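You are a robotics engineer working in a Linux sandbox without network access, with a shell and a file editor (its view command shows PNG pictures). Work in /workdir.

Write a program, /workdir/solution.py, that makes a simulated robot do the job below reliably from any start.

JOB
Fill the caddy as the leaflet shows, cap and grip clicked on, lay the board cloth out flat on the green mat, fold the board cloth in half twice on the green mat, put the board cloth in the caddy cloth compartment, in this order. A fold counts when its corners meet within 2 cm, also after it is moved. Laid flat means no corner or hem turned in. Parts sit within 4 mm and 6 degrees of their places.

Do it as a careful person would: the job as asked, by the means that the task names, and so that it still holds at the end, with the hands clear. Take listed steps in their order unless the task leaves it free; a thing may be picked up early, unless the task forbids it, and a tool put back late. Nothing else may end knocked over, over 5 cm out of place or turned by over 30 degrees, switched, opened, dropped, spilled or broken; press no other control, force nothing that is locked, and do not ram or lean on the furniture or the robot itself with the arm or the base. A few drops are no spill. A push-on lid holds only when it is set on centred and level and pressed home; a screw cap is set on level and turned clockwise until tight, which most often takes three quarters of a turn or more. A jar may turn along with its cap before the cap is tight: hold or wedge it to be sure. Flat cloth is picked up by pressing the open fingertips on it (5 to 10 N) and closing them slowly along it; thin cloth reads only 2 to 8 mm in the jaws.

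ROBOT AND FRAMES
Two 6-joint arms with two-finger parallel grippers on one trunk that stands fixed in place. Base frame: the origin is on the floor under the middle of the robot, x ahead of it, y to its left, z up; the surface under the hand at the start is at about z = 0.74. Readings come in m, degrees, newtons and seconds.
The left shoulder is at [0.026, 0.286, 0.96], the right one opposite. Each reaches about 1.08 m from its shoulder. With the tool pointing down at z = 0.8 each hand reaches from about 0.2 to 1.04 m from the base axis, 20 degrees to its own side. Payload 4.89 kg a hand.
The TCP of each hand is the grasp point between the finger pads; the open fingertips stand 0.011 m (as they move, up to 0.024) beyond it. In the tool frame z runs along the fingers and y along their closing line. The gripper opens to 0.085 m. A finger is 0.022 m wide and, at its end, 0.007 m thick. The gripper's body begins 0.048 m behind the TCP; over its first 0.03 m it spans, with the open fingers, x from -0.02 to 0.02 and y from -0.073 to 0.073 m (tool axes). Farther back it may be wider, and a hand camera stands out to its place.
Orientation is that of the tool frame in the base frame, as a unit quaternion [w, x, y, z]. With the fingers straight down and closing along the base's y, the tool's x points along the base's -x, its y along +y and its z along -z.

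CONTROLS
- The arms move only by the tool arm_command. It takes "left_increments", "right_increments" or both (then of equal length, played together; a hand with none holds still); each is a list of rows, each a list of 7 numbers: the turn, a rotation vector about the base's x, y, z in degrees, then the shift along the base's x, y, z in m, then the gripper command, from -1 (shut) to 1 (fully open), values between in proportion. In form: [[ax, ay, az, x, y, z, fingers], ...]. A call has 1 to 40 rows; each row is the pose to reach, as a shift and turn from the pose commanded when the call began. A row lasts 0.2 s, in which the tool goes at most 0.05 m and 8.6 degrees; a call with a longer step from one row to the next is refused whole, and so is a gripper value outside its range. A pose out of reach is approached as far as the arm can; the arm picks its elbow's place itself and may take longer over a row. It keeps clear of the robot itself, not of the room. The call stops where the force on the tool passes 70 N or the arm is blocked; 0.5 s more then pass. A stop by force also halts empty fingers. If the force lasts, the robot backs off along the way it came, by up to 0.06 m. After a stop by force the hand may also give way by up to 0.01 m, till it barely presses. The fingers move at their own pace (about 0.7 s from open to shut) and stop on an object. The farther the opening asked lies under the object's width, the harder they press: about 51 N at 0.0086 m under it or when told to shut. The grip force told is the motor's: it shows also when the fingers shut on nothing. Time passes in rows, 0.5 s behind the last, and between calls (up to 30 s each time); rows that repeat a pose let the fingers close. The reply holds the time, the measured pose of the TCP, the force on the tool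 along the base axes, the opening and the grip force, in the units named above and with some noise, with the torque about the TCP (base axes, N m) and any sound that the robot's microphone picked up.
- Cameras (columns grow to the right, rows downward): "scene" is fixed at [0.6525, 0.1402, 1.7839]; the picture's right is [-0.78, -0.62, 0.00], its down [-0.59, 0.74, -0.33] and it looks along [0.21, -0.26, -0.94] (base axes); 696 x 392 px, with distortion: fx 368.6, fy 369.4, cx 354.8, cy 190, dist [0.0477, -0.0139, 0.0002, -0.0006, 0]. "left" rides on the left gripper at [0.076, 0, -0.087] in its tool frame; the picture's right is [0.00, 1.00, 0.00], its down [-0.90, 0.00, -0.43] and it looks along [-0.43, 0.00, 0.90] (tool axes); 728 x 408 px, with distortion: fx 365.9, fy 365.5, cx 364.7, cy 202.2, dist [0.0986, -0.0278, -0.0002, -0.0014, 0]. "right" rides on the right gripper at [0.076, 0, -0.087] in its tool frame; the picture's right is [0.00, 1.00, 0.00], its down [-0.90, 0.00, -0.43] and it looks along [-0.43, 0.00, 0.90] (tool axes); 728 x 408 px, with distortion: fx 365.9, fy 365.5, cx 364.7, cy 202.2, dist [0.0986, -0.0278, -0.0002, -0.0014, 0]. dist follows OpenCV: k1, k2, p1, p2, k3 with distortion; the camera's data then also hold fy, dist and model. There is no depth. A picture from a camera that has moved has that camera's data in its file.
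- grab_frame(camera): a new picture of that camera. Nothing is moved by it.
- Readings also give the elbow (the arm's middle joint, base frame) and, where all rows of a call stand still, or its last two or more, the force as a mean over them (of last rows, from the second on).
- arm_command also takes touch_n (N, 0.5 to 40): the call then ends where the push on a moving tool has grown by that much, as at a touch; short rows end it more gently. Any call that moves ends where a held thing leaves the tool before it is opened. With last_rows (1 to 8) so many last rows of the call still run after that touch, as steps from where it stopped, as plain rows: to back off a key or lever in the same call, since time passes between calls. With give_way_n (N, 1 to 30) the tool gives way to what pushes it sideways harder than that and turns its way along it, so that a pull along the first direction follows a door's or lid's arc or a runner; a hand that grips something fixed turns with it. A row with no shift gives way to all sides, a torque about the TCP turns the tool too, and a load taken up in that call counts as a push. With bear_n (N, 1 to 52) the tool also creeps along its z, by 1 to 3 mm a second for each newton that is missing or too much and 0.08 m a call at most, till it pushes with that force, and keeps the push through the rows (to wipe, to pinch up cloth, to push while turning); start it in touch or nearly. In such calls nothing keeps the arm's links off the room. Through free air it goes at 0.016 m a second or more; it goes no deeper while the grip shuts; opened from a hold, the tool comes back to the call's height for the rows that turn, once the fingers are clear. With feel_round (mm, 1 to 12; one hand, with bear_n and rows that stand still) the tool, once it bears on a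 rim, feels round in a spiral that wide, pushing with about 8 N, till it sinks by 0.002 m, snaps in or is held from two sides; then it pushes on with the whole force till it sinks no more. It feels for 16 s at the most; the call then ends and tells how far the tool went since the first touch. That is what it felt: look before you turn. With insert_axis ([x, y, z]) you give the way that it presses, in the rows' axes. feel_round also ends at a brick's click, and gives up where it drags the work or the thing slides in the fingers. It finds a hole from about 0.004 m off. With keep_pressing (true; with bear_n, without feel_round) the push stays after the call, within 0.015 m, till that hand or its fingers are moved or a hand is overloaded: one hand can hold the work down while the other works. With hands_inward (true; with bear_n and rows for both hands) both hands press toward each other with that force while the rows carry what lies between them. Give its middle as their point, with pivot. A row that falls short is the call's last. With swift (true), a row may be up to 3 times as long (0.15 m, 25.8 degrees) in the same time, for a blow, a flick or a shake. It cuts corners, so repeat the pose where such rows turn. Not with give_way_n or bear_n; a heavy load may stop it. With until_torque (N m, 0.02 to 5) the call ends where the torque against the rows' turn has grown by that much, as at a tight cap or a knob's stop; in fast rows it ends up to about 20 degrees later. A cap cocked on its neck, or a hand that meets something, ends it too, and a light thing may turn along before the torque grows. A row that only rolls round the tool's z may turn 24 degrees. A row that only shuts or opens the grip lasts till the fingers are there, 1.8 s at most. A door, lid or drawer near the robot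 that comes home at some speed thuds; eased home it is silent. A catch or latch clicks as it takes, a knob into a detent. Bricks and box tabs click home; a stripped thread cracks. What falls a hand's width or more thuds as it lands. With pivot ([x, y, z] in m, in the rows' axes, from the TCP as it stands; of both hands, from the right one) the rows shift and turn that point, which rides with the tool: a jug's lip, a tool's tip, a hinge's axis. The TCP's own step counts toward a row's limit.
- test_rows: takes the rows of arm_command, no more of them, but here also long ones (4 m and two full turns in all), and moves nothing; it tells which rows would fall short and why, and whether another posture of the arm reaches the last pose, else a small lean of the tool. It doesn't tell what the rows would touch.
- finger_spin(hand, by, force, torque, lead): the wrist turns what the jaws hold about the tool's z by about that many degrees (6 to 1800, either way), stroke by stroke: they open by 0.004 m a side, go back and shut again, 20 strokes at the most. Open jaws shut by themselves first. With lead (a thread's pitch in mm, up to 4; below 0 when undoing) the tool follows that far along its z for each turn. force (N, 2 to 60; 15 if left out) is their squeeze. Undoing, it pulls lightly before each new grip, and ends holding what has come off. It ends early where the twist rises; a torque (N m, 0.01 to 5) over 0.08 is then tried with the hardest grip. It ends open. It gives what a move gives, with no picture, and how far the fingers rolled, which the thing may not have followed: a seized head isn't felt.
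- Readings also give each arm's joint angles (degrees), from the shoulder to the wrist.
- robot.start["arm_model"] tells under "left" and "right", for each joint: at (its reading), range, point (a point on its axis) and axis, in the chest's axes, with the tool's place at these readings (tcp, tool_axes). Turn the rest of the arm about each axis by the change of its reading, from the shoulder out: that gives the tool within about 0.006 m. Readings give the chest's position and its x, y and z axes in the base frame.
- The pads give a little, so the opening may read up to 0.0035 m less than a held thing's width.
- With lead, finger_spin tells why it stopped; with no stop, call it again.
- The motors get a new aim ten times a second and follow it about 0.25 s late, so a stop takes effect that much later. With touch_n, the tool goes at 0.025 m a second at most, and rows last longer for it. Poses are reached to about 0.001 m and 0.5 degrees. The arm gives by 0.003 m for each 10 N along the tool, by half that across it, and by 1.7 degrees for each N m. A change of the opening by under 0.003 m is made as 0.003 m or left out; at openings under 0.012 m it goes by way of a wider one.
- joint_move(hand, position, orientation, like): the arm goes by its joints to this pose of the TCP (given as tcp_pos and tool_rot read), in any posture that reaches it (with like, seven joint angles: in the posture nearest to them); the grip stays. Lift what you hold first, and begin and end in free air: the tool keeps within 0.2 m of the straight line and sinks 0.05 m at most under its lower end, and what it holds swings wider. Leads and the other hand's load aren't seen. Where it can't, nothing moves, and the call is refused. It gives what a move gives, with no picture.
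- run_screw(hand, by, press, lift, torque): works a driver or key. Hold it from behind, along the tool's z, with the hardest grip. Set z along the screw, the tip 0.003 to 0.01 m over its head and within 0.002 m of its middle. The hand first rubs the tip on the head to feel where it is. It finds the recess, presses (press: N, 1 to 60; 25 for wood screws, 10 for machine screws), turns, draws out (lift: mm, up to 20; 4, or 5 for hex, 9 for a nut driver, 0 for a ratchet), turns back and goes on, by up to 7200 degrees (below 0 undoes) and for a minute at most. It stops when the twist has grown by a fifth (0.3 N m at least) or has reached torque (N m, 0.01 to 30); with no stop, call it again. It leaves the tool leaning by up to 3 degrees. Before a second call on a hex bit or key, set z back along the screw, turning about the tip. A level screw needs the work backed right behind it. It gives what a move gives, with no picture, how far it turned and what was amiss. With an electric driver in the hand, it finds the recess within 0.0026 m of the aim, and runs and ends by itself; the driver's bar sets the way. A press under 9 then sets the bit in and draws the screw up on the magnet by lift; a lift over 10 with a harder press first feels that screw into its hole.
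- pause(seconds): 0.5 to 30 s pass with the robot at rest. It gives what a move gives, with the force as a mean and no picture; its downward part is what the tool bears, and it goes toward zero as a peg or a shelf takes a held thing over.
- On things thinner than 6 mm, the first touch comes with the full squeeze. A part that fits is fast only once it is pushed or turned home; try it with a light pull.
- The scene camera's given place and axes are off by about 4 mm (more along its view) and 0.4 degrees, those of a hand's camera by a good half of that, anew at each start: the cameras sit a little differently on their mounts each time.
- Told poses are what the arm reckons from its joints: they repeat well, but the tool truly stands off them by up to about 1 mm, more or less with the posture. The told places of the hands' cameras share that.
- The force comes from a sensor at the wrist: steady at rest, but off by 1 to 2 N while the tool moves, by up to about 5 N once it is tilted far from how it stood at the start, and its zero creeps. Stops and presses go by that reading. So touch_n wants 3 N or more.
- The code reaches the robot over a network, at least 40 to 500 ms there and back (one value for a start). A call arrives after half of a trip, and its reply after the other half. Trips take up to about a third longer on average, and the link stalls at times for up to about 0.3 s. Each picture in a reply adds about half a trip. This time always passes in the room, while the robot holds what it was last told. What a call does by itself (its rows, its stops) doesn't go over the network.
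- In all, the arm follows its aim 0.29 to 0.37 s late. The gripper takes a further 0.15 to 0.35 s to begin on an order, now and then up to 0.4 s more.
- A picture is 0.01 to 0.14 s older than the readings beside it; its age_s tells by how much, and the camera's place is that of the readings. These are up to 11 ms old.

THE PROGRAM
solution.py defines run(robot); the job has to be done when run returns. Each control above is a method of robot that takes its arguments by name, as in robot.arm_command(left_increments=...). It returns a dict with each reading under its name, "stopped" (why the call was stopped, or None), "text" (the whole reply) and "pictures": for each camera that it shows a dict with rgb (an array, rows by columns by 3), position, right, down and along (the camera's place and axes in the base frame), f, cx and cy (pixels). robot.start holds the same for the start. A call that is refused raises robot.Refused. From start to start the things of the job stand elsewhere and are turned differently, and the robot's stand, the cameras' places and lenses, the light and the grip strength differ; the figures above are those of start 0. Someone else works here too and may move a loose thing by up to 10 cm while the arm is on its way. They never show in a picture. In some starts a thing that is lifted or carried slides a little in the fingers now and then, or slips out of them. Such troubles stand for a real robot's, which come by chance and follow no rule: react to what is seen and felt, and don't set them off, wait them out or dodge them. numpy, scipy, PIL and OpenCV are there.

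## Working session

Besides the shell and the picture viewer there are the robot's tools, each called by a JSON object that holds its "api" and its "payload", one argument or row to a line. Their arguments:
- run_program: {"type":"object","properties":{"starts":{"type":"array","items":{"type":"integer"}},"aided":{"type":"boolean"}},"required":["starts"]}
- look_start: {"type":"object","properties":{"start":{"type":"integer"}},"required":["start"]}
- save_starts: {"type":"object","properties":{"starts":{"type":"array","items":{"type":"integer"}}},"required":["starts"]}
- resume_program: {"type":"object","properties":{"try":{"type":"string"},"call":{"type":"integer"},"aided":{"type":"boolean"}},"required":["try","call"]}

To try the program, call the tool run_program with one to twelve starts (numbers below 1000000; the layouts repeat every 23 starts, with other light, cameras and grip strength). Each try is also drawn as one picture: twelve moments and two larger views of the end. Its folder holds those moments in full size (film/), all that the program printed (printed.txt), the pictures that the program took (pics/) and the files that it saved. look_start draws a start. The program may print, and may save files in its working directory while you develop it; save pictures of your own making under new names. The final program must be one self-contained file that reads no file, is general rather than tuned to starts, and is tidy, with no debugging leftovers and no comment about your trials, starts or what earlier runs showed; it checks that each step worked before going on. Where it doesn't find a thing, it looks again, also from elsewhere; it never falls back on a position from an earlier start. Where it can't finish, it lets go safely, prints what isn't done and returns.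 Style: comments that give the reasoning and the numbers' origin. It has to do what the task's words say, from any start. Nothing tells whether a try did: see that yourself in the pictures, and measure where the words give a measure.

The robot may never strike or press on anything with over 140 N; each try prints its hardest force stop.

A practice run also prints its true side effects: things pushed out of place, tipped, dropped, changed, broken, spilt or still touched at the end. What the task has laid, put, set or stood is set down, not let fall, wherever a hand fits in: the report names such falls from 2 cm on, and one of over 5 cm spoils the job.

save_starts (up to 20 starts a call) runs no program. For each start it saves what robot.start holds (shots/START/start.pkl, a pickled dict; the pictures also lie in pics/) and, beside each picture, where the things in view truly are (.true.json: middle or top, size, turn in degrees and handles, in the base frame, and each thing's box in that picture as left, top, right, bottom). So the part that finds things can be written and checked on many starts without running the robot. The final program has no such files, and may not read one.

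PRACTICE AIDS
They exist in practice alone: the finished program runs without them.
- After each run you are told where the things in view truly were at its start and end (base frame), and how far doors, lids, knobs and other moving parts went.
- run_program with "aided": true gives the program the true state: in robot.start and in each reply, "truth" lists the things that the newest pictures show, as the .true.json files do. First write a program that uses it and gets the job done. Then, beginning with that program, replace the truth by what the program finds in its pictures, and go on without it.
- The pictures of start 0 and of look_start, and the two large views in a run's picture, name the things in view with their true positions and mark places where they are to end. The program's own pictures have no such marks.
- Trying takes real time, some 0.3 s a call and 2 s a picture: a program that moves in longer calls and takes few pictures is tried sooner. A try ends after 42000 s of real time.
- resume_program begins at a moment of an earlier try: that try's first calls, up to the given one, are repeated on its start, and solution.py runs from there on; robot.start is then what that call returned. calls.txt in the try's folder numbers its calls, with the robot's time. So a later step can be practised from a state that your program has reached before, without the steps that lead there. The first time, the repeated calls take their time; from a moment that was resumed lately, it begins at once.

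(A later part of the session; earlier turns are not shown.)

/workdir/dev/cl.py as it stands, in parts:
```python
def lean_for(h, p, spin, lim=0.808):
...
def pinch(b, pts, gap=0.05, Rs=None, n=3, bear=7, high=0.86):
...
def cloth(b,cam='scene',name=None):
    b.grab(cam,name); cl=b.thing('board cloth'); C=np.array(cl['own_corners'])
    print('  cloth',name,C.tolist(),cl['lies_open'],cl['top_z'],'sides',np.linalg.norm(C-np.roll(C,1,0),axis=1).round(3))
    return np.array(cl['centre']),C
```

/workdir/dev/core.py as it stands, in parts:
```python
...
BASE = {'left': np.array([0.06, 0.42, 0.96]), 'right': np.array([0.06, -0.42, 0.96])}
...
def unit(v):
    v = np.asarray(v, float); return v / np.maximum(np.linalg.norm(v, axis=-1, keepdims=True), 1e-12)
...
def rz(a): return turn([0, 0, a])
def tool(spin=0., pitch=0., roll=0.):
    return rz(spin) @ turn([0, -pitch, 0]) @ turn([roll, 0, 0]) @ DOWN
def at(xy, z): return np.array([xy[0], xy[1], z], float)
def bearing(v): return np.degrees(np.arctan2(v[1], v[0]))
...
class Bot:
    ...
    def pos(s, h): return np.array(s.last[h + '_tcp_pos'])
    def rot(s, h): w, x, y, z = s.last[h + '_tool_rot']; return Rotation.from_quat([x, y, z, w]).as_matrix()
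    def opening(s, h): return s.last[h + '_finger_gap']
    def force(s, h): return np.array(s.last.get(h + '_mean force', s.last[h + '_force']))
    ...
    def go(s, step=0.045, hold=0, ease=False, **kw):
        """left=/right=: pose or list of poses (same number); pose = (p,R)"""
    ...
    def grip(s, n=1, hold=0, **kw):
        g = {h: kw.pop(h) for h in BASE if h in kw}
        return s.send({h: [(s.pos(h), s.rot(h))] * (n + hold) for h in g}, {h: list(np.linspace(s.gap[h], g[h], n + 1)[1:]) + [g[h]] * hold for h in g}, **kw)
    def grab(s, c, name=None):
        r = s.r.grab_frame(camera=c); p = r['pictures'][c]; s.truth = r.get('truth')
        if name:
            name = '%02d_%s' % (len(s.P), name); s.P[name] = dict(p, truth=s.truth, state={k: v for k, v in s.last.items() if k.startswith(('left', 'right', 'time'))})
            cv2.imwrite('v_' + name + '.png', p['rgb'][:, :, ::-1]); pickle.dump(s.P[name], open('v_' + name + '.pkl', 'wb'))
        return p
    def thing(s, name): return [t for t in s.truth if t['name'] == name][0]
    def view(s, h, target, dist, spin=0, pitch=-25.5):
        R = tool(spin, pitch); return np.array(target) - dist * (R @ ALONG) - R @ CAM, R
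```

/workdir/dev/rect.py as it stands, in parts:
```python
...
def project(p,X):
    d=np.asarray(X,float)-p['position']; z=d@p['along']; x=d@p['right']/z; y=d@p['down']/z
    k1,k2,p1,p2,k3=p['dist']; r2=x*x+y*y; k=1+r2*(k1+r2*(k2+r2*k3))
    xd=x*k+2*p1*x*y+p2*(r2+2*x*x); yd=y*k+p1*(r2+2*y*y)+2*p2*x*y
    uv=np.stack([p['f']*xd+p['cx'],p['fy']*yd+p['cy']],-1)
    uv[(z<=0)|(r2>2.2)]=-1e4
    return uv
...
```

{"api": "run_program", "payload": {
  "starts": [9,7,4,17,0,2,10,12,18,19,21,22],
  "aided": true
}}

```text
start 9: the program ran to its end; ended at 36 s after 11 calls; force stops 0; side effects: none; picture: runs/007_start9/film.png
truly, at the start (base frame, m): kit caddy middle [0.881, -0.304, 0.758], turned -89.0 degrees; kit pen middle [0.945, -0.528, 0.812], turned -90.0 degrees; kit pen middle [0.945, -0.436, 0.812], turned -90.0 degrees; kit pen middle [0.945, -0.574, 0.812], turned -90.0 degrees; kit pen middle [0.945, -0.482, 0.812], turned -90.0 degrees; cleaner bottle middle [0.956, -0.623, 0.798], turned 35.0 degrees; eraser pad middle [0.653, -0.49, 0.751], turned -156.0 degrees; spray cap middle [1.027, -0.49, 0.755], turned 69.0 degrees; eraser grip middle [0.789, -0.506, 0.751], turned -138.0 degrees; board cloth middle [0.882, 0.263, 0.758], its own corners [[0.772, 0.229, 0.742], [0.879, 0.228, 0.741], [0.927, 0.386, 0.745], [0.921, 0.161, 0.743]], 30% lying open; green mat top [0.835, 0.008, 0.742], turned -90.0 degrees; caddy cloth compartment top [0.829, -0.305, 0.744], turned -89.0 degrees
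truly, at the end (base frame, m): kit caddy middle [0.881, -0.304, 0.758], turned -89.0 degrees; kit pen middle [0.945, -0.528, 0.812], turned -90.0 degrees; kit pen middle [0.945, -0.436, 0.812], turned -90.0 degrees; kit pen middle [0.945, -0.574, 0.812], turned -90.0 degrees; kit pen middle [0.945, -0.482, 0.812], turned -90.0 degrees; cleaner bottle middle [0.956, -0.623, 0.798], turned 35.0 degrees; eraser pad middle [0.653, -0.49, 0.751], turned -156.0 degrees; spray cap middle [1.027, -0.49, 0.755], turned 69.0 degrees; eraser grip middle [0.789, -0.506, 0.751], turned -138.0 degrees; board cloth middle [0.709, 0.293, 0.745], its own corners [[0.689, 0.108, 0.743], [0.627, 0.298, 0.741], [0.774, 0.48, 0.744], [0.794, 0.194, 0.741]], 51% lying open; green mat top [0.835, 0.008, 0.742], turned -90.0 degrees; caddy cloth compartment top [0.829, -0.305, 0.744], turned -89.0 degrees
corner 2 [0.927 0.386 0.745]
pinched left [0.918  0.3573 0.7643] pitch 0.0 0.0024 [ 0.79 -0.63  6.83] 17.1
  cloth hang [[0.671, 0.156, 0.808], [0.639, 0.116, 0.964], [0.721, 0.159, 1.178], [0.776, 0.174, 0.921]] 0.1 1.189 sides [0.155 0.164 0.233 0.263]
  cloth laid [[0.689, 0.108, 0.743], [0.627, 0.298, 0.741], [0.774, 0.48, 0.744], [0.794, 0.194, 0.741]] 0.51 0.764 sides [0.136 0.2   0.234 0.287]
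real 118.63341903686523

start 7: the program ran to its end; ended at 33 s after 11 calls; force stops 0; side effects: none; picture: runs/007_start7/film.png
truly, at the start (base frame, m): kit caddy middle [0.852, -0.168, 0.758], turned 89.0 degrees; kit pen middle [0.945, -0.428, 0.812], turned -90.0 degrees; kit pen middle [0.945, -0.336, 0.812], turned -90.0 degrees; kit pen middle [0.945, -0.474, 0.812], turned -90.0 degrees; kit pen middle [0.945, -0.382, 0.812], turned -90.0 degrees; cleaner bottle middle [0.76, -0.556, 0.798], turned 147.0 degrees; eraser pad middle [0.667, -0.383, 0.751], turned -44.0 degrees; spray cap middle [0.872, -0.501, 0.755], turned 79.0 degrees; eraser grip middle [0.817, -0.414, 0.751], turned -89.0 degrees; board cloth middle [0.788, 0.344, 0.759], its own corners [[0.676, 0.307, 0.741], [0.779, 0.323, 0.741], [0.885, 0.449, 0.741], [0.791, 0.267, 0.744]], 26% lying open; green mat top [0.835, 0.108, 0.742], turned -90.0 degrees; caddy cloth compartment top [0.904, -0.169, 0.744], turned 89.0 degrees
truly, at the end (base frame, m): kit caddy middle [0.852, -0.168, 0.758], turned 89.0 degrees; kit pen middle [0.945, -0.428, 0.812], turned -90.0 degrees; kit pen middle [0.945, -0.336, 0.812], turned -90.0 degrees; kit pen middle [0.945, -0.474, 0.812], turned -90.0 degrees; kit pen middle [0.945, -0.382, 0.812], turned -90.0 degrees; cleaner bottle middle [0.76, -0.556, 0.798], turned 147.0 degrees; eraser pad middle [0.667, -0.383, 0.751], turned -44.0 degrees; spray cap middle [0.872, -0.501, 0.755], turned 79.0 degrees; eraser grip middle [0.817, -0.414, 0.751], turned -89.0 degrees; board cloth middle [0.722, 0.391, 0.75], its own corners [[0.692, 0.188, 0.743], [0.677, 0.412, 0.741], [0.761, 0.585, 0.741], [0.782, 0.404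, 0.743]], 45% lying open; green mat top [0.835, 0.108, 0.742], turned -90.0 degrees; caddy cloth compartment top [0.904, -0.169, 0.744], turned 89.0 degrees
corner 2 [0.885 0.449 0.741]
pinched left [0.8651 0.4268 0.7656] pitch 0.0 0.0025 [ 0.64 -0.65  6.92] 15.8
  cloth hang [[0.668, 0.204, 0.796], [0.717, 0.324, 0.953], [0.722, 0.259, 1.171], [0.734, 0.251, 0.908]] 0.13 1.181 sides [0.138 0.204 0.228 0.263]
  cloth laid [[0.692, 0.188, 0.743], [0.677, 0.412, 0.741], [0.761, 0.585, 0.741], [0.782, 0.404, 0.743]] 0.45 0.775 sides [0.234 0.225 0.192 0.182]
real 100.87078094482422

start 4: the program ran to its end; ended at 32 s after 11 calls; force stops 0; side effects: none; picture: runs/007_start4/film.png
truly, at the start (base frame, m): kit caddy middle [0.798, -0.118, 0.759], turned -111.0 degrees; kit pen middle [0.945, -0.428, 0.812], turned -90.0 degrees; kit pen middle [0.945, -0.336, 0.812], turned -90.0 degrees; kit pen middle [0.945, -0.474, 0.812], turned -90.0 degrees; kit pen middle [0.945, -0.382, 0.812], turned -90.0 degrees; cleaner bottle middle [0.866, -0.329, 0.798], turned -16.0 degrees; eraser pad middle [0.85, -0.508, 0.751], turned -65.0 degrees; spray cap middle [1.013, -0.329, 0.755], turned 27.0 degrees; eraser grip middle [0.757, -0.37, 0.751], turned -161.0 degrees; board cloth middle [0.825, 0.334, 0.761], its own corners [[0.769, 0.238, 0.744], [0.814, 0.323, 0.741], [0.835, 0.477, 0.741], [0.817, 0.282, 0.787]], 20% lying open; green mat top [0.835, 0.108, 0.742], turned -90.0 degrees; caddy cloth compartment top [0.75, -0.1, 0.746], turned -111.0 degrees
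truly, at the end (base frame, m): kit caddy middle [0.798, -0.118, 0.759], turned -111.0 degrees; kit pen middle [0.945, -0.428, 0.812], turned -90.0 degrees; kit pen middle [0.945, -0.336, 0.812], turned -90.0 degrees; kit pen middle [0.945, -0.474, 0.812], turned -90.0 degrees; kit pen middle [0.945, -0.382, 0.812], turned -90.0 degrees; cleaner bottle middle [0.866, -0.329, 0.798], turned -16.0 degrees; eraser pad middle [0.85, -0.508, 0.751], turned -65.0 degrees; spray cap middle [1.013, -0.329, 0.755], turned 27.0 degrees; eraser grip middle [0.757, -0.37, 0.751], turned -161.0 degrees; board cloth middle [0.739, 0.388, 0.75], its own corners [[0.765, 0.189, 0.743], [0.689, 0.404, 0.741], [0.767, 0.581, 0.741], [0.764, 0.362, 0.741]], 43% lying open; green mat top [0.835, 0.108, 0.742], turned -90.0 degrees; caddy cloth compartment top [0.75, -0.1, 0.746], turned -111.0 degrees
corner 2 [0.835 0.477 0.741]
pinched left [0.8341 0.4464 0.7657] pitch 0.0 0.0025 [ 0.46 -0.16  6.94] 16.1
  cloth hang [[0.71, 0.197, 0.806], [0.691, 0.324, 0.953], [0.723, 0.259, 1.172], [0.728, 0.257, 0.909]] 0.13 1.183 sides [0.121 0.195 0.231 0.263]
  cloth laid [[0.765, 0.189, 0.743], [0.689, 0.404, 0.741], [0.767, 0.581, 0.741], [0.764, 0.362, 0.741]] 0.43 0.778 sides [0.173 0.228 0.193 0.219]
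real 104.98582601547241

start 17: the program ran to its end; ended at 33 s after 11 calls; force stops 0; side effects: none; picture: runs/007_start17/film.png
truly, at the start (base frame, m): kit caddy middle [0.802, -0.192, 0.759], turned -113.0 degrees; kit pen middle [0.945, -0.478, 0.812], turned -90.0 degrees; kit pen middle [0.945, -0.386, 0.812], turned -90.0 degrees; kit pen middle [0.945, -0.524, 0.812], turned -90.0 degrees; kit pen middle [0.945, -0.432, 0.812], turned -90.0 degrees; cleaner bottle middle [0.94, -0.602, 0.798], turned -160.0 degrees; eraser pad middle [0.636, -0.46, 0.751], turned 87.0 degrees; spray cap middle [0.831, -0.431, 0.755], turned -4.0 degrees; eraser grip middle [0.78, -0.587, 0.751], turned 138.0 degrees; board cloth middle [0.86, 0.245, 0.763], its own corners [[0.778, 0.173, 0.745], [0.845, 0.239, 0.741], [0.872, 0.368, 0.742], [0.866, 0.179, 0.743]], 19% lying open; green mat top [0.835, 0.058, 0.742], turned -90.0 degrees; caddy cloth compartment top [0.755, -0.171, 0.745], turned -113.0 degrees
truly, at the end (base frame, m): kit caddy middle [0.802, -0.192, 0.759], turned -113.0 degrees; kit pen middle [0.945, -0.478, 0.812], turned -90.0 degrees; kit pen middle [0.945, -0.386, 0.812], turned -90.0 degrees; kit pen middle [0.945, -0.524, 0.812], turned -90.0 degrees; kit pen middle [0.945, -0.432, 0.812], turned -90.0 degrees; cleaner bottle middle [0.94, -0.602, 0.798], turned -160.0 degrees; eraser pad middle [0.636, -0.46, 0.751], turned 87.0 degrees; spray cap middle [0.831, -0.431, 0.755], turned -4.0 degrees; eraser grip middle [0.78, -0.587, 0.751], turned 138.0 degrees; board cloth middle [0.704, 0.369, 0.748], its own corners [[0.704, 0.181, 0.743], [0.698, 0.327, 0.753], [0.778, 0.482, 0.741], [0.795, 0.348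, 0.741]], 41% lying open; green mat top [0.835, 0.058, 0.742], turned -90.0 degrees; caddy cloth compartment top [0.755, -0.171, 0.745], turned -113.0 degrees
corner 2 [0.872 0.368 0.742]
pinched left [0.8697 0.3386 0.7674] pitch 0.0 0.0036 [0.86 0.77 7.14] 16.8
  cloth hang [[0.644, 0.215, 0.817], [0.676, 0.262, 0.944], [0.723, 0.217, 1.157], [0.678, 0.17, 0.973]] 0.1 1.188 sides [0.166 0.139 0.223 0.195]
  cloth laid [[0.704, 0.181, 0.743], [0.698, 0.327, 0.753], [0.778, 0.482, 0.741], [0.795, 0.348, 0.741]] 0.41 0.77 sides [0.19  0.146 0.175 0.135]
real 116.26376485824585

start 0: the program ran to its end; ended at 33 s after 11 calls; force stops 0; side effects: none; picture: runs/007_start0/film.png
truly, at the start (base frame, m): kit caddy middle [0.789, -0.145, 0.76], turned -145.0 degrees; kit pen middle [0.945, -0.478, 0.812], turned -90.0 degrees; kit pen middle [0.945, -0.386, 0.812], turned -90.0 degrees; kit pen middle [0.945, -0.524, 0.812], turned -90.0 degrees; kit pen middle [0.945, -0.432, 0.812], turned -90.0 degrees; cleaner bottle middle [0.655, -0.416, 0.798], turned 12.0 degrees; eraser pad middle [1.045, -0.431, 0.751], turned 72.0 degrees; spray cap middle [0.698, -0.48, 0.755], turned 83.0 degrees; eraser grip middle [0.811, -0.456, 0.751], turned -10.0 degrees; board cloth middle [0.79, 0.314, 0.761], its own corners [[0.676, 0.291, 0.743], [0.779, 0.32, 0.741], [0.885, 0.412, 0.741], [0.739, 0.26, 0.794]], 20% lying open; green mat top [0.835, 0.058, 0.742], turned -90.0 degrees; caddy cloth compartment top [0.759, -0.103, 0.746], turned -145.0 degrees
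truly, at the end (base frame, m): kit caddy middle [0.789, -0.145, 0.76], turned -145.0 degrees; kit pen middle [0.945, -0.478, 0.812], turned -90.0 degrees; kit pen middle [0.945, -0.386, 0.812], turned -90.0 degrees; kit pen middle [0.945, -0.524, 0.812], turned -90.0 degrees; kit pen middle [0.945, -0.432, 0.812], turned -90.0 degrees; cleaner bottle middle [0.655, -0.416, 0.798], turned 12.0 degrees; eraser pad middle [1.045, -0.431, 0.751], turned 72.0 degrees; spray cap middle [0.698, -0.48, 0.755], turned 83.0 degrees; eraser grip middle [0.811, -0.456, 0.751], turned -10.0 degrees; board cloth middle [0.788, 0.318, 0.759], its own corners [[0.676, 0.29, 0.743], [0.779, 0.321, 0.741], [0.874, 0.42, 0.741], [0.74, 0.266, 0.793]], 20% lying open; green mat top [0.835, 0.058, 0.742], turned -90.0 degrees; caddy cloth compartment top [0.759, -0.103, 0.746], turned -145.0 degrees
corner 2 [0.885 0.412 0.741]
pinched left [0.865  0.3906 0.7651] pitch 0.0 0.0016 [-0.28  0.26  7.04] 15.8
  cloth hang [[0.676, 0.29, 0.743], [0.779, 0.321, 0.741], [0.874, 0.42, 0.741], [0.74, 0.266, 0.793]] 0.2 0.801 sides [0.085 0.108 0.137 0.211]
  cloth laid [[0.676, 0.29, 0.743], [0.779, 0.321, 0.741], [0.874, 0.42, 0.741], [0.74, 0.266, 0.793]] 0.2 0.801 sides [0.085 0.108 0.137 0.211]
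real 55.92886471748352

start 2: the program ran to its end; ended at 29 s after 11 calls; force stops 0; side effects: none; picture: runs/007_start2/film.png
truly, at the start (base frame, m): kit caddy middle [0.76, -0.118, 0.759], turned -177.0 degrees; kit pen middle [0.945, -0.428, 0.812], turned -90.0 degrees; kit pen middle [0.945, -0.336, 0.812], turned -90.0 degrees; kit pen middle [0.945, -0.474, 0.812], turned -90.0 degrees; kit pen middle [0.945, -0.382, 0.812], turned -90.0 degrees; cleaner bottle middle [0.968, -0.253, 0.798], turned -42.0 degrees; eraser pad middle [0.825, -0.399, 0.751], turned -119.0 degrees; spray cap middle [1.024, -0.455, 0.755], turned 141.0 degrees; eraser grip middle [0.737, -0.581, 0.751], turned 166.0 degrees; board cloth middle [0.87, 0.356, 0.76], its own corners [[0.759, 0.319, 0.741], [0.872, 0.333, 0.741], [0.947, 0.454, 0.741], [0.874, 0.292, 0.742]], 23% lying open; green mat top [0.835, 0.108, 0.742], turned -90.0 degrees; caddy cloth compartment top [0.758, -0.066, 0.746], turned -177.0 degrees
truly, at the end (base frame, m): kit caddy middle [0.76, -0.118, 0.759], turned -177.0 degrees; kit pen middle [0.945, -0.428, 0.812], turned -90.0 degrees; kit pen middle [0.945, -0.336, 0.812], turned -90.0 degrees; kit pen middle [0.945, -0.474, 0.812], turned -90.0 degrees; kit pen middle [0.945, -0.382, 0.812], turned -90.0 degrees; cleaner bottle middle [0.968, -0.253, 0.798], turned -42.0 degrees; eraser pad middle [0.825, -0.399, 0.751], turned -119.0 degrees; spray cap middle [1.024, -0.455, 0.755], turned 141.0 degrees; eraser grip middle [0.737, -0.581, 0.751], turned 166.0 degrees; board cloth middle [0.7, 0.392, 0.748], its own corners [[0.663, 0.233, 0.743], [0.773, 0.352, 0.741], [0.785, 0.573, 0.742], [0.775,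 0.28, 0.742]], 49% lying open; green mat top [0.835, 0.108, 0.742], turned -90.0 degrees; caddy cloth compartment top [0.758, -0.066, 0.746], turned -177.0 degrees
corner 2 [0.947 0.454 0.741]
pinched left [0.9294 0.4305 0.7656] pitch 0.0 0.002 [0.17 0.55 7.  ] 14.7
  cloth hang [[0.633, 0.271, 0.823], [0.754, 0.253, 0.96], [0.734, 0.263, 1.184], [0.716, 0.212, 0.9]] 0.14 1.186 sides [0.128 0.184 0.225 0.289]
  cloth laid [[0.663, 0.233, 0.743], [0.773, 0.352, 0.741], [0.785, 0.573, 0.742], [0.775, 0.28, 0.742]] 0.49 0.773 sides [0.121 0.162 0.221 0.293]
real 97.06746053695679

start 10: the program ran to its end; ended at 29 s after 11 calls; force stops 0; side effects: none; picture: runs/007_start10/film.png
truly, at the start (base frame, m): kit caddy middle [0.822, -0.1, 0.76], turned -106.0 degrees; kit pen middle [0.945, -0.428, 0.812], turned -90.0 degrees; kit pen middle [0.945, -0.336, 0.812], turned -90.0 degrees; kit pen middle [0.945, -0.474, 0.812], turned -90.0 degrees; kit pen middle [0.945, -0.382, 0.812], turned -90.0 degrees; cleaner bottle middle [1.066, -0.397, 0.798], turned -2.0 degrees; eraser pad middle [0.779, -0.343, 0.751], turned 131.0 degrees; spray cap middle [0.922, -0.547, 0.755], turned 94.0 degrees; eraser grip middle [0.724, -0.5, 0.751], turned -1.0 degrees; board cloth middle [0.864, 0.332, 0.757], its own corners [[0.749, 0.325, 0.741], [0.843, 0.33, 0.741], [0.994, 0.404, 0.741], [0.862, 0.266, 0.743]], 27% lying open; green mat top [0.835, 0.108, 0.742], turned -90.0 degrees; caddy cloth compartment top [0.772, -0.085, 0.746], turned -106.0 degrees
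truly, at the end (base frame, m): kit caddy middle [0.822, -0.1, 0.76], turned -106.0 degrees; kit pen middle [0.945, -0.428, 0.812], turned -90.0 degrees; kit pen middle [0.945, -0.336, 0.812], turned -90.0 degrees; kit pen middle [0.945, -0.474, 0.812], turned -90.0 degrees; kit pen middle [0.945, -0.382, 0.812], turned -90.0 degrees; cleaner bottle middle [1.066, -0.397, 0.798], turned -2.0 degrees; eraser pad middle [0.779, -0.343, 0.751], turned 131.0 degrees; spray cap middle [0.922, -0.547, 0.755], turned 94.0 degrees; eraser grip middle [0.724, -0.5, 0.751], turned -1.0 degrees; board cloth middle [0.718, 0.408, 0.751], its own corners [[0.699, 0.209, 0.747], [0.704, 0.465, 0.741], [0.772, 0.583, 0.741], [0.736, 0.36, 0.741]], 43% lying open; green mat top [0.835, 0.108, 0.742], turned -90.0 degrees; caddy cloth compartment top [0.772, -0.085, 0.746], turned -106.0 degrees
corner 2 [0.994 0.404 0.741]
pinched left [0.9681 0.3895 0.7655] pitch 0.0 0.0024 [ 0.18 -1.38  6.83] 11.8
  cloth hang [[0.611, 0.21, 0.827], [0.712, 0.332, 0.955], [0.723, 0.259, 1.178], [0.709, 0.257, 0.919]] 0.13 1.189 sides [0.142 0.204 0.235 0.259]
  cloth laid [[0.699, 0.209, 0.747], [0.704, 0.465, 0.741], [0.772, 0.583, 0.741], [0.736, 0.36, 0.741]] 0.43 0.781 sides [0.156 0.256 0.136 0.226]
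real 98.83225440979004

start 12: the program ran to its end; ended at 34 s after 11 calls; force stops 0; side effects: none; picture: runs/007_start12/film.png
truly, at the start (base frame, m): kit caddy middle [0.853, -0.157, 0.76], turned 156.0 degrees; kit pen middle [0.945, -0.478, 0.812], turned -90.0 degrees; kit pen middle [0.945, -0.386, 0.812], turned -90.0 degrees; kit pen middle [0.945, -0.524, 0.812], turned -90.0 degrees; kit pen middle [0.945, -0.432, 0.812], turned -90.0 degrees; cleaner bottle middle [1.102, -0.404, 0.798], turned 13.0 degrees; eraser pad middle [0.718, -0.5, 0.751], turned -18.0 degrees; spray cap middle [0.838, -0.606, 0.755], turned 59.0 degrees; eraser grip middle [0.686, -0.398, 0.751], turned -14.0 degrees; board cloth middle [0.832, 0.259, 0.759], its own corners [[0.74, 0.218, 0.743], [0.835, 0.244, 0.741], [0.939, 0.362, 0.741], [0.846, 0.171, 0.755]], 21% lying open; green mat top [0.835, 0.058, 0.742], turned -90.0 degrees; caddy cloth compartment top [0.874, -0.11, 0.746], turned 156.0 degrees
truly, at the end (base frame, m): kit caddy middle [0.853, -0.157, 0.76], turned 156.0 degrees; kit pen middle [0.945, -0.478, 0.812], turned -90.0 degrees; kit pen middle [0.945, -0.386, 0.812], turned -90.0 degrees; kit pen middle [0.945, -0.524, 0.812], turned -90.0 degrees; kit pen middle [0.945, -0.432, 0.812], turned -90.0 degrees; cleaner bottle middle [1.102, -0.404, 0.798], turned 13.0 degrees; eraser pad middle [0.718, -0.5, 0.751], turned -18.0 degrees; spray cap middle [0.838, -0.606, 0.755], turned 59.0 degrees; eraser grip middle [0.686, -0.398, 0.751], turned -14.0 degrees; board cloth middle [0.72, 0.344, 0.749], its own corners [[0.66, 0.149, 0.743], [0.737, 0.373, 0.741], [0.767, 0.531, 0.744], [0.77, 0.324, 0.741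]], 47% lying open; green mat top [0.835, 0.058, 0.742], turned -90.0 degrees
corner 2 [0.939 0.362 0.741]
pinched left [0.9184 0.3406 0.7657] pitch 0.0 0.0023 [ 0.63 -0.39  6.89] 16.4
  cloth hang [[0.676, 0.163, 0.805], [0.738, 0.219, 0.95], [0.728, 0.209, 1.173], [0.712, 0.207, 0.903]] 0.09 1.184 sides [0.113 0.167 0.223 0.27 ]
  cloth laid [[0.66, 0.149, 0.743], [0.737, 0.373, 0.741], [0.767, 0.531, 0.744], [0.77, 0.324, 0.741]] 0.47 0.774 sides [0.207 0.237 0.161 0.207]
real 102.69068431854248

start 18: the program ran to its end; ended at 35 s after 11 calls; force stops 0; side effects: none; picture: runs/007_start18/film.png
truly, at the start (base frame, m): kit caddy middle [0.794, -0.119, 0.759], turned -112.0 degrees; kit pen middle [0.945, -0.428, 0.812], turned -90.0 degrees; kit pen middle [0.945, -0.336, 0.812], turned -90.0 degrees; kit pen middle [0.945, -0.474, 0.812], turned -90.0 degrees; kit pen middle [0.945, -0.382, 0.812], turned -90.0 degrees; cleaner bottle middle [1.045, -0.321, 0.798], turned -108.0 degrees; eraser pad middle [0.74, -0.369, 0.751], turned 91.0 degrees; spray cap middle [1.022, -0.413, 0.755], turned -68.0 degrees; eraser grip middle [0.854, -0.412, 0.751], turned -12.0 degrees; board cloth middle [0.842, 0.327, 0.762], its own corners [[0.782, 0.236, 0.747], [0.821, 0.331, 0.741], [0.87, 0.465, 0.741], [0.839, 0.269, 0.764]], 19% lying open; green mat top [0.835, 0.108, 0.742], turned -90.0 degrees; caddy cloth compartment top [0.746, -0.099, 0.746], turned -112.0 degrees
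truly, at the end (base frame, m): kit caddy middle [0.794, -0.119, 0.759], turned -112.0 degrees; kit pen middle [0.945, -0.428, 0.812], turned -90.0 degrees; kit pen middle [0.945, -0.336, 0.812], turned -90.0 degrees; kit pen middle [0.945, -0.474, 0.812], turned -90.0 degrees; kit pen middle [0.945, -0.382, 0.812], turned -90.0 degrees; cleaner bottle middle [1.045, -0.321, 0.798], turned -108.0 degrees; eraser pad middle [0.74, -0.369, 0.751], turned 91.0 degrees; spray cap middle [1.022, -0.413, 0.755], turned -68.0 degrees; eraser grip middle [0.854, -0.412, 0.751], turned -12.0 degrees; board cloth middle [0.729, 0.397, 0.75], its own corners [[0.738, 0.23, 0.743], [0.751, 0.288, 0.762], [0.8, 0.561, 0.741], [0.745, 0.477, 0.741]], 37% lying open; green mat top [0.835, 0.108, 0.742], turned -90.0 degrees; caddy cloth compartment top [0.746, -0.099, 0.746], turned -112.0 degrees
corner 2 [0.87  0.465 0.741]
pinched left [0.8652 0.4359 0.7658] pitch 0.0 0.0024 [0.4  0.25 6.81] 16.9
  cloth hang [[0.683, 0.239, 0.817], [0.691, 0.231, 0.901], [0.739, 0.262, 1.14], [0.63, 0.307, 0.971]] 0.13 1.181 sides [0.176 0.085 0.246 0.206]
  cloth laid [[0.738, 0.23, 0.743], [0.751, 0.288, 0.762], [0.8, 0.561, 0.741], [0.745, 0.477, 0.741]] 0.37 0.769 sides [0.247 0.062 0.278 0.1  ]
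real 129.99438881874084

start 19: the program ran to its end; ended at 28 s after 11 calls; force stops 0; side effects: none; picture: runs/007_start19/film.png
truly, at the start (base frame, m): kit caddy middle [0.745, -0.111, 0.76], turned -170.0 degrees; kit pen middle [0.945, -0.428, 0.812], turned -90.0 degrees; kit pen middle [0.945, -0.336, 0.812], turned -90.0 degrees; kit pen middle [0.945, -0.474, 0.812], turned -90.0 degrees; kit pen middle [0.945, -0.382, 0.812], turned -90.0 degrees; cleaner bottle middle [0.865, -0.376, 0.798], turned -69.0 degrees; eraser pad middle [1.04, -0.467, 0.751], turned -120.0 degrees; spray cap middle [0.687, -0.394, 0.755], turned 105.0 degrees; eraser grip middle [0.77, -0.488, 0.751], turned 153.0 degrees; board cloth middle [0.833, 0.367, 0.76], its own corners [[0.729, 0.318, 0.741], [0.835, 0.364, 0.741], [0.917, 0.474, 0.741], [0.836, 0.306, 0.741]], 22% lying open; green mat top [0.835, 0.108, 0.742], turned -90.0 degrees; caddy cloth compartment top [0.735, -0.06, 0.746], turned -170.0 degrees
truly, at the end (base frame, m): kit caddy middle [0.745, -0.111, 0.76], turned -170.0 degrees; kit pen middle [0.945, -0.428, 0.812], turned -90.0 degrees; kit pen middle [0.945, -0.336, 0.812], turned -90.0 degrees; kit pen middle [0.945, -0.474, 0.812], turned -90.0 degrees; kit pen middle [0.945, -0.382, 0.812], turned -90.0 degrees; cleaner bottle middle [0.865, -0.376, 0.798], turned -69.0 degrees; eraser pad middle [1.04, -0.467, 0.751], turned -120.0 degrees; spray cap middle [0.687, -0.394, 0.755], turned 105.0 degrees; eraser grip middle [0.77, -0.488, 0.751], turned 153.0 degrees; board cloth middle [0.724, 0.4, 0.746], its own corners [[0.722, 0.257, 0.747], [0.704, 0.352, 0.754], [0.773, 0.578, 0.743], [0.746, 0.298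, 0.764]], 39% lying open; green mat top [0.835, 0.108, 0.742], turned -90.0 degrees; caddy cloth compartment top [0.735, -0.06, 0.746], turned -170.0 degrees
corner 2 [0.917 0.474 0.741]
pinched left [0.8991 0.4502 0.7655] pitch 0.0 0.0022 [1.37 0.16 6.51] 11.7
  cloth hang [[0.683, 0.296, 0.81], [0.679, 0.23, 0.943], [0.722, 0.268, 1.173], [0.712, 0.24, 0.909]] 0.11 1.182 sides [0.117 0.149 0.237 0.266]
  cloth laid [[0.722, 0.257, 0.747], [0.704, 0.352, 0.754], [0.773, 0.578, 0.743], [0.746, 0.298, 0.764]] 0.39 0.768 sides [0.05  0.097 0.237 0.282]
real 85.71443390846252

start 21: the program ran to its end; ended at 25 s after 11 calls; force stops 0; side effects: none; picture: runs/007_start21/film.png
truly, at the start (base frame, m): kit caddy middle [0.804, -0.158, 0.759], turned -97.0 degrees; kit pen middle [0.945, -0.478, 0.812], turned -90.0 degrees; kit pen middle [0.945, -0.386, 0.812], turned -90.0 degrees; kit pen middle [0.945, -0.524, 0.812], turned -90.0 degrees; kit pen middle [0.945, -0.432, 0.812], turned -90.0 degrees; cleaner bottle middle [1.039, -0.176, 0.798], turned 113.0 degrees; eraser pad middle [0.782, -0.405, 0.751], turned 174.0 degrees; spray cap middle [0.745, -0.338, 0.755], turned -43.0 degrees; eraser grip middle [0.836, -0.644, 0.751], turned -23.0 degrees; board cloth middle [0.867, 0.278, 0.762], its own corners [[0.743, 0.261, 0.743], [0.884, 0.273, 0.741], [0.904, 0.383, 0.741], [0.884, 0.178, 0.749]], 21% lying open; green mat top [0.835, 0.058, 0.742], turned -90.0 degrees; caddy cloth compartment top [0.753, -0.151, 0.746], turned -97.0 degrees
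truly, at the end (base frame, m): kit caddy middle [0.804, -0.158, 0.759], turned -97.0 degrees; kit pen middle [0.945, -0.478, 0.812], turned -90.0 degrees; kit pen middle [0.945, -0.386, 0.812], turned -90.0 degrees; kit pen middle [0.945, -0.524, 0.812], turned -90.0 degrees; kit pen middle [0.945, -0.432, 0.812], turned -90.0 degrees; cleaner bottle middle [1.039, -0.176, 0.798], turned 113.0 degrees; eraser pad middle [0.782, -0.405, 0.751], turned 174.0 degrees; spray cap middle [0.745, -0.338, 0.755], turned -43.0 degrees; eraser grip middle [0.836, -0.644, 0.751], turned -23.0 degrees; board cloth middle [0.762, 0.363, 0.754], its own corners [[0.733, 0.535, 0.75], [0.737, 0.283, 0.741], [0.759, 0.18, 0.743], [0.716, 0.322, 0.741]], 32% lying open; green mat top [0.835, 0.058, 0.742], turned -90.0 degrees; caddy cloth compartment top [0.753, -0.151, 0.746], turned -97.0 degrees
corner 0 [0.743 0.261 0.743]
pinched left [0.7733 0.2649 0.7665] pitch 0.0 0.0024 [-0.16  0.79  7.27] 9.8
  cloth hang [[0.678, 0.197, 1.181], [0.689, 0.176, 0.943], [0.776, 0.178, 0.857], [0.694, 0.153, 1.016]] 0.12 1.214 sides [0.172 0.239 0.122 0.181]
  cloth laid [[0.733, 0.535, 0.75], [0.737, 0.283, 0.741], [0.759, 0.18, 0.743], [0.716, 0.322, 0.741]] 0.32 0.779 sides [0.214 0.252 0.105 0.148]
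real 95.50207996368408

start 22: the program ran to its end; ended at 32 s after 11 calls; force stops 0; side effects: none; picture: runs/007_start22/film.png
truly, at the start (base frame, m): kit caddy middle [0.828, -0.1, 0.76], turned -70.0 degrees; kit pen middle [0.945, -0.428, 0.812], turned -90.0 degrees; kit pen middle [0.945, -0.336, 0.812], turned -90.0 degrees; kit pen middle [0.945, -0.474, 0.812], turned -90.0 degrees; kit pen middle [0.945, -0.382, 0.812], turned -90.0 degrees; cleaner bottle middle [0.842, -0.543, 0.798], turned -91.0 degrees; eraser pad middle [0.645, -0.319, 0.751], turned 151.0 degrees; spray cap middle [0.68, -0.435, 0.755], turned 51.0 degrees; eraser grip middle [0.831, -0.327, 0.751], turned -60.0 degrees; board cloth middle [0.815, 0.403, 0.761], its own corners [[0.741, 0.312, 0.744], [0.815, 0.401, 0.741], [0.82, 0.545, 0.741], [0.841, 0.337, 0.757]], 20% lying open; green mat top [0.835, 0.108, 0.742], turned -90.0 degrees; caddy cloth compartment top [0.779, -0.118, 0.745], turned -70.0 degrees
truly, at the end (base frame, m): kit caddy middle [0.828, -0.1, 0.76], turned -70.0 degrees; kit pen middle [0.945, -0.428, 0.812], turned -90.0 degrees; kit pen middle [0.945, -0.336, 0.812], turned -90.0 degrees; kit pen middle [0.945, -0.474, 0.812], turned -90.0 degrees; kit pen middle [0.945, -0.382, 0.812], turned -90.0 degrees; cleaner bottle middle [0.842, -0.543, 0.798], turned -91.0 degrees; eraser pad middle [0.645, -0.319, 0.751], turned 151.0 degrees; spray cap middle [0.68, -0.435, 0.755], turned 51.0 degrees; eraser grip middle [0.831, -0.327, 0.751], turned -60.0 degrees; board cloth middle [0.716, 0.419, 0.749], its own corners [[0.69, 0.222, 0.743], [0.746, 0.368, 0.741], [0.777, 0.574, 0.741], [0.736, 0.419, 0.742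]], 50% lying open; green mat top [0.835, 0.108, 0.742], turned -90.0 degrees; caddy cloth compartment top [0.779, -0.118, 0.745], turned -70.0 degrees
corner 2 [0.82  0.545 0.741]
pinched left [0.8195 0.5148 0.7662] pitch 0.0 0.0032 [ 0.77 -0.1   6.92] 16.1
  cloth hang [[0.652, 0.269, 0.827], [0.665, 0.271, 0.953], [0.703, 0.272, 1.17], [0.668, 0.264, 0.977]] 0.11 1.19 sides [0.151 0.127 0.22  0.196]
  cloth laid [[0.69, 0.222, 0.743], [0.746, 0.368, 0.741], [0.777, 0.574, 0.741], [0.736, 0.419, 0.742]] 0.5 0.771 sides [0.202 0.156 0.208 0.16 ]
real 110.03584694862366
```

```bash
cd /workdir/runs; cat > ../dev/showc.py <<'E'
import sys,pickle,cv2,numpy as np
sys.path.insert(0,'/workdir/dev')
from rect import project
out,cols,sc=sys.argv[1],int(sys.argv[2]),float(sys.argv[3]); ims=[]
for f in sys.argv[4:]:
    p=pickle.load(open(f,'rb')); im=p['rgb'][:,:,::-1].copy()
    for t in p.get('truth') or []:
        if t['name']=='board cloth':
            for k,(u,v) in enumerate(project(p,np.array(t['own_corners']))):
                cv2.circle(im,(int(u),int(v)),3,(255,0,0),-1); cv2.putText(im,str(k),(int(u)+4,int(v)),0,0.5,(255,0,0),1)
    im=cv2.resize(im,None,fx=sc,fy=sc,interpolation=cv2.INTER_AREA)
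    cv2.putText(im,f.replace('start','').replace('v_','')[-28:-4],(3,14),0,0.5,(0,0,255),1); ims.append(im)
H=max(i.shape[0] for i in ims); W=max(i.shape[1] for i in ims)
ims=[cv2.copyMakeBorder(i,0,H-i.shape[0],0,W-i.shape[1],0) for i in ims]
while len(ims)%cols: ims.append(np.zeros_like(ims[0]))
cv2.imwrite(out,np.vstack([np.hstack(ims[j:j+cols]) for j in range(0,len(ims),cols)]))
E
python3 ../dev/showc.py ../dev/a.png 3 0.75 007*/v_*laid.pkl;  ls -la --time-style=full-iso 007*/printed.txt | cut -c30-
```

```text
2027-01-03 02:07:53.248324974 +0000 007_start0/printed.txt
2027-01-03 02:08:10.491152717 +0000 007_start10/printed.txt
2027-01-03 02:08:39.247441795 +0000 007_start12/printed.txt
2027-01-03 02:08:27.839896445 +0000 007_start17/printed.txt
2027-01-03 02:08:38.881063363 +0000 007_start18/printed.txt
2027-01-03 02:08:23.174967949 +0000 007_start19/printed.txt
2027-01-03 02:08:34.206130409 +0000 007_start2/printed.txt
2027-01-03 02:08:07.316176656 +0000 007_start21/printed.txt
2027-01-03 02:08:46.972659000 +0000 007_start22/printed.txt
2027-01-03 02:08:16.114891809 +0000 007_start4/printed.txt
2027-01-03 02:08:39.170952840 +0000 007_start7/printed.txt
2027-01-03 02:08:30.446547670 +0000 007_start9/printed.txt
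```

View /workdir/dev/a.png

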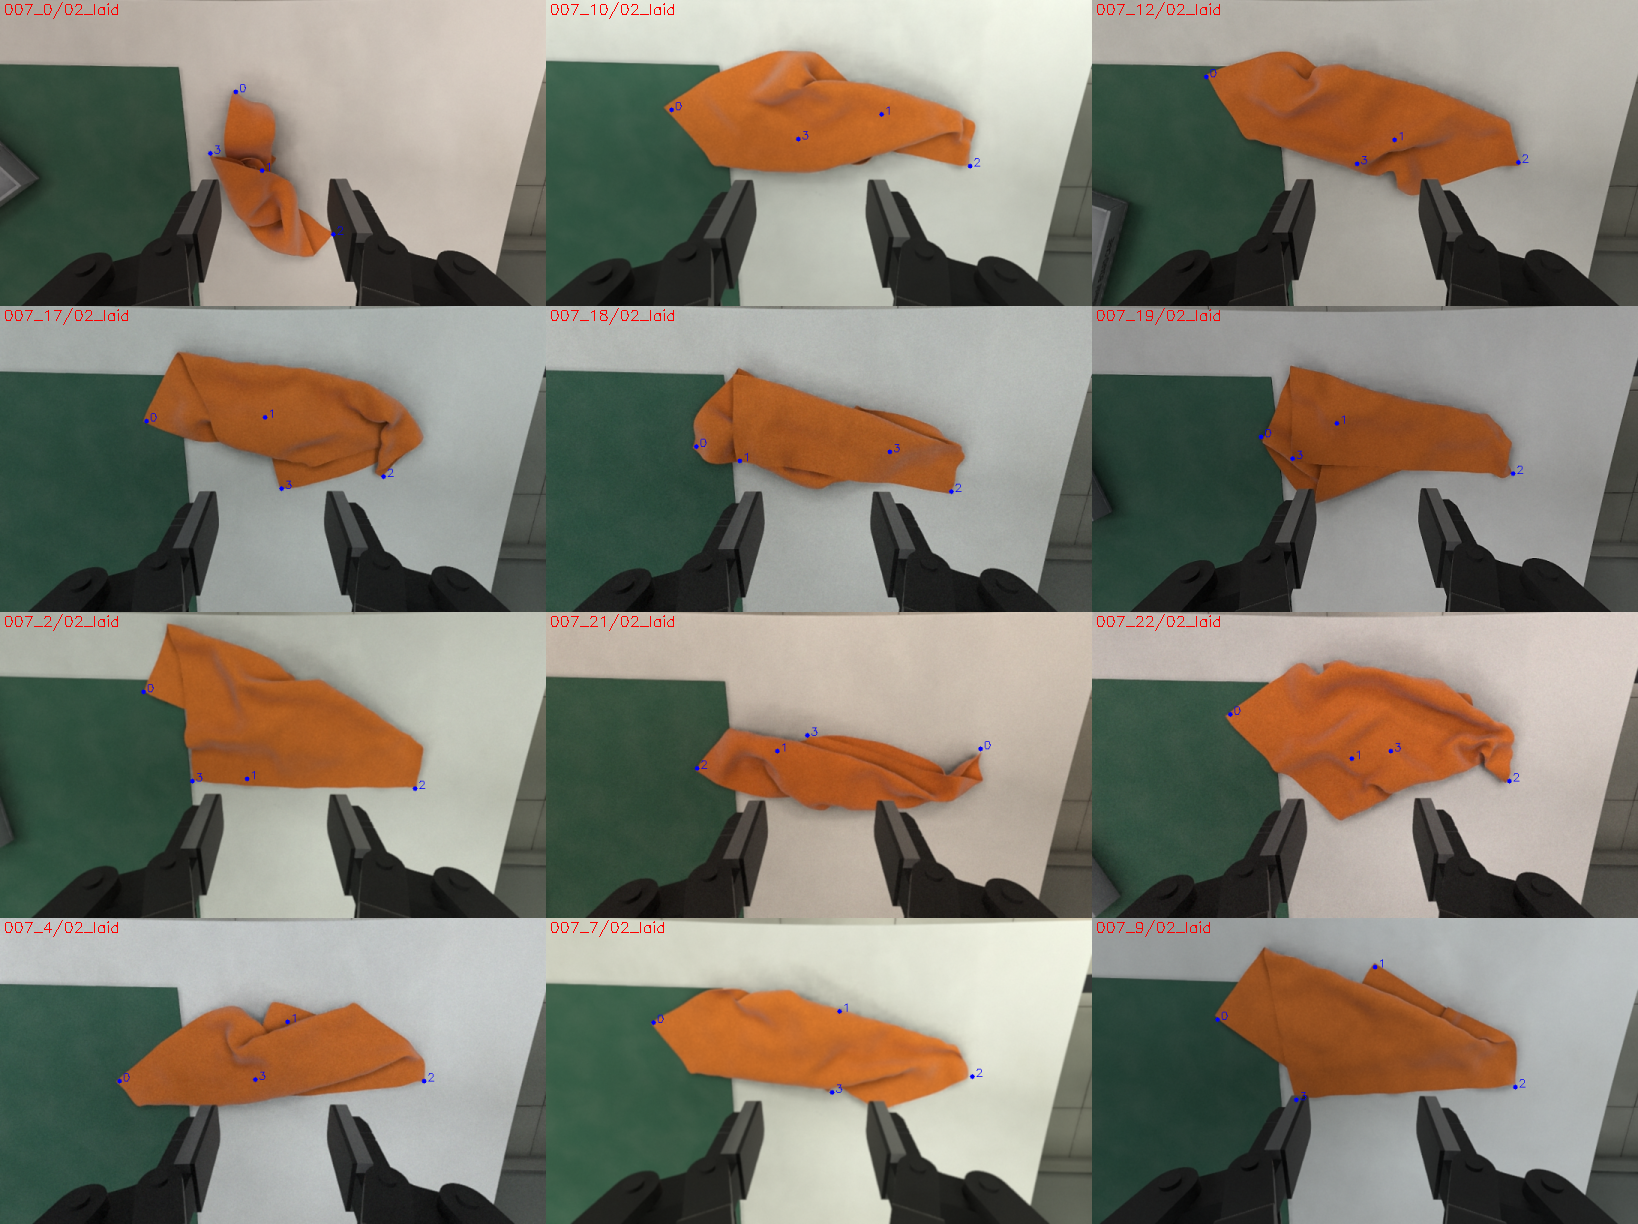

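```bash
cd /workdir; cat >> dev/cl.py <<'E'
def shove_caddy(b,y0):
    t=b.thing('kit caddy'); c=np.array(t['centre'][:2]); a=t['yaw']; M=rz(a)[:2,:2]
    ext=abs(M[1,0])*0.105+abs(M[1,1])*0.156
    need=c[1]+ext-(y0-0.2)
    if need<=0: return
    opts=[(c+M@np.array(l),a+s) for l,s in [((0.1025,0.0),90),((-0.1025,0.0),90),((0,-0.1535),0)]]
    q,sp=min(opts,key=lambda o:np.linalg.norm(o[0]-BASE['right'][:2]))
    R=lean_for('right',at(q,0.8),sp); b.gap['right']=0.03
    b.go(right=[(at(q,0.95),R),(at(q,0.777),R)]); b.grip(right=0,hold=2); print('wall',b.opening('right'),b.force('right'))
    d=np.array([min(0,0.77-c[0]),-need,0])
    b.go(right=(b.pos('right')+d,None),step=0.02); print('slid',b.force('right'),b.last['right_wrist_torque'])
    b.grip(right=0.03); b.go(right=(b.pos('right')+[0,0,0.2],None))
E
cat > dev/e5.py <<'E'
def run(robot):
    b=Bot(robot); t0=time.time()
    y0=b.thing('green mat')['top'][1]
    cl=b.thing('board cloth'); c=np.array(cl['centre']); C=np.array(cl['own_corners'])
    shove_caddy(b,y0)
    b.go(right=([0.5,-0.45,1.05],tool()), left=b.view('left',c,0.33,0,-10),hold=1)
    k=np.argmax(np.linalg.norm((C-c)[:,:2],axis=1)-3*(C[:,2]-0.74)); d=unit((c-C[k])[:2])
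    for depth in (0.032,0.04,0.05):
        pinch(b,{'left':(C[k,:2]+depth*d,bearing(d))})
        s=np.sign(b.rot('left')[:2,0]@d)
        b.go(left=(b.pos('left')+[0,0,0.05],None),hold=1)
        if b.opening('left')>0.001: break
        b.grip(left=0.05); c,C=cloth(b,'left')
    # centre direction (s * tool x) along the drag, -y
    R=tool(90 if s>0 else -90)
    b.go(left=[(b.pos('left')+[0,0,0.1],None),([0.72,y0+0.3,1.2],R)],step=0.035,hold=8)
    b.go(right=[([0.6,y0-0.25,1.05],tool(60,20)),([0.72,y0+0.0,1.03],tool(90,60))],hold=1)
    b.grab('right','hang')
    b.go(right=[([0.6,y0-0.3,1.05],tool(60,20)),([0.5,-0.45,1.05],tool())])
    b.go(left=[([0.74,y0+0.3,1.14],R),([0.76,y0+0.24,1.06],R),([0.78,y0-0.04,0.79],R),([0.78,y0-0.08,0.77],R)],step=0.025,hold=1)
    b.grip(left=0.05)
    b.go(left=[(b.pos('left')+[0,0,0.1],None),b.view('left',[0.79,y0+0.1,0.75],0.35,0,-10)],hold=1)
    c,C=cloth(b,'left','laid')
E
cat dev/core.py dev/cl.py dev/e5.py > solution.py
```

```text
(no output)
```

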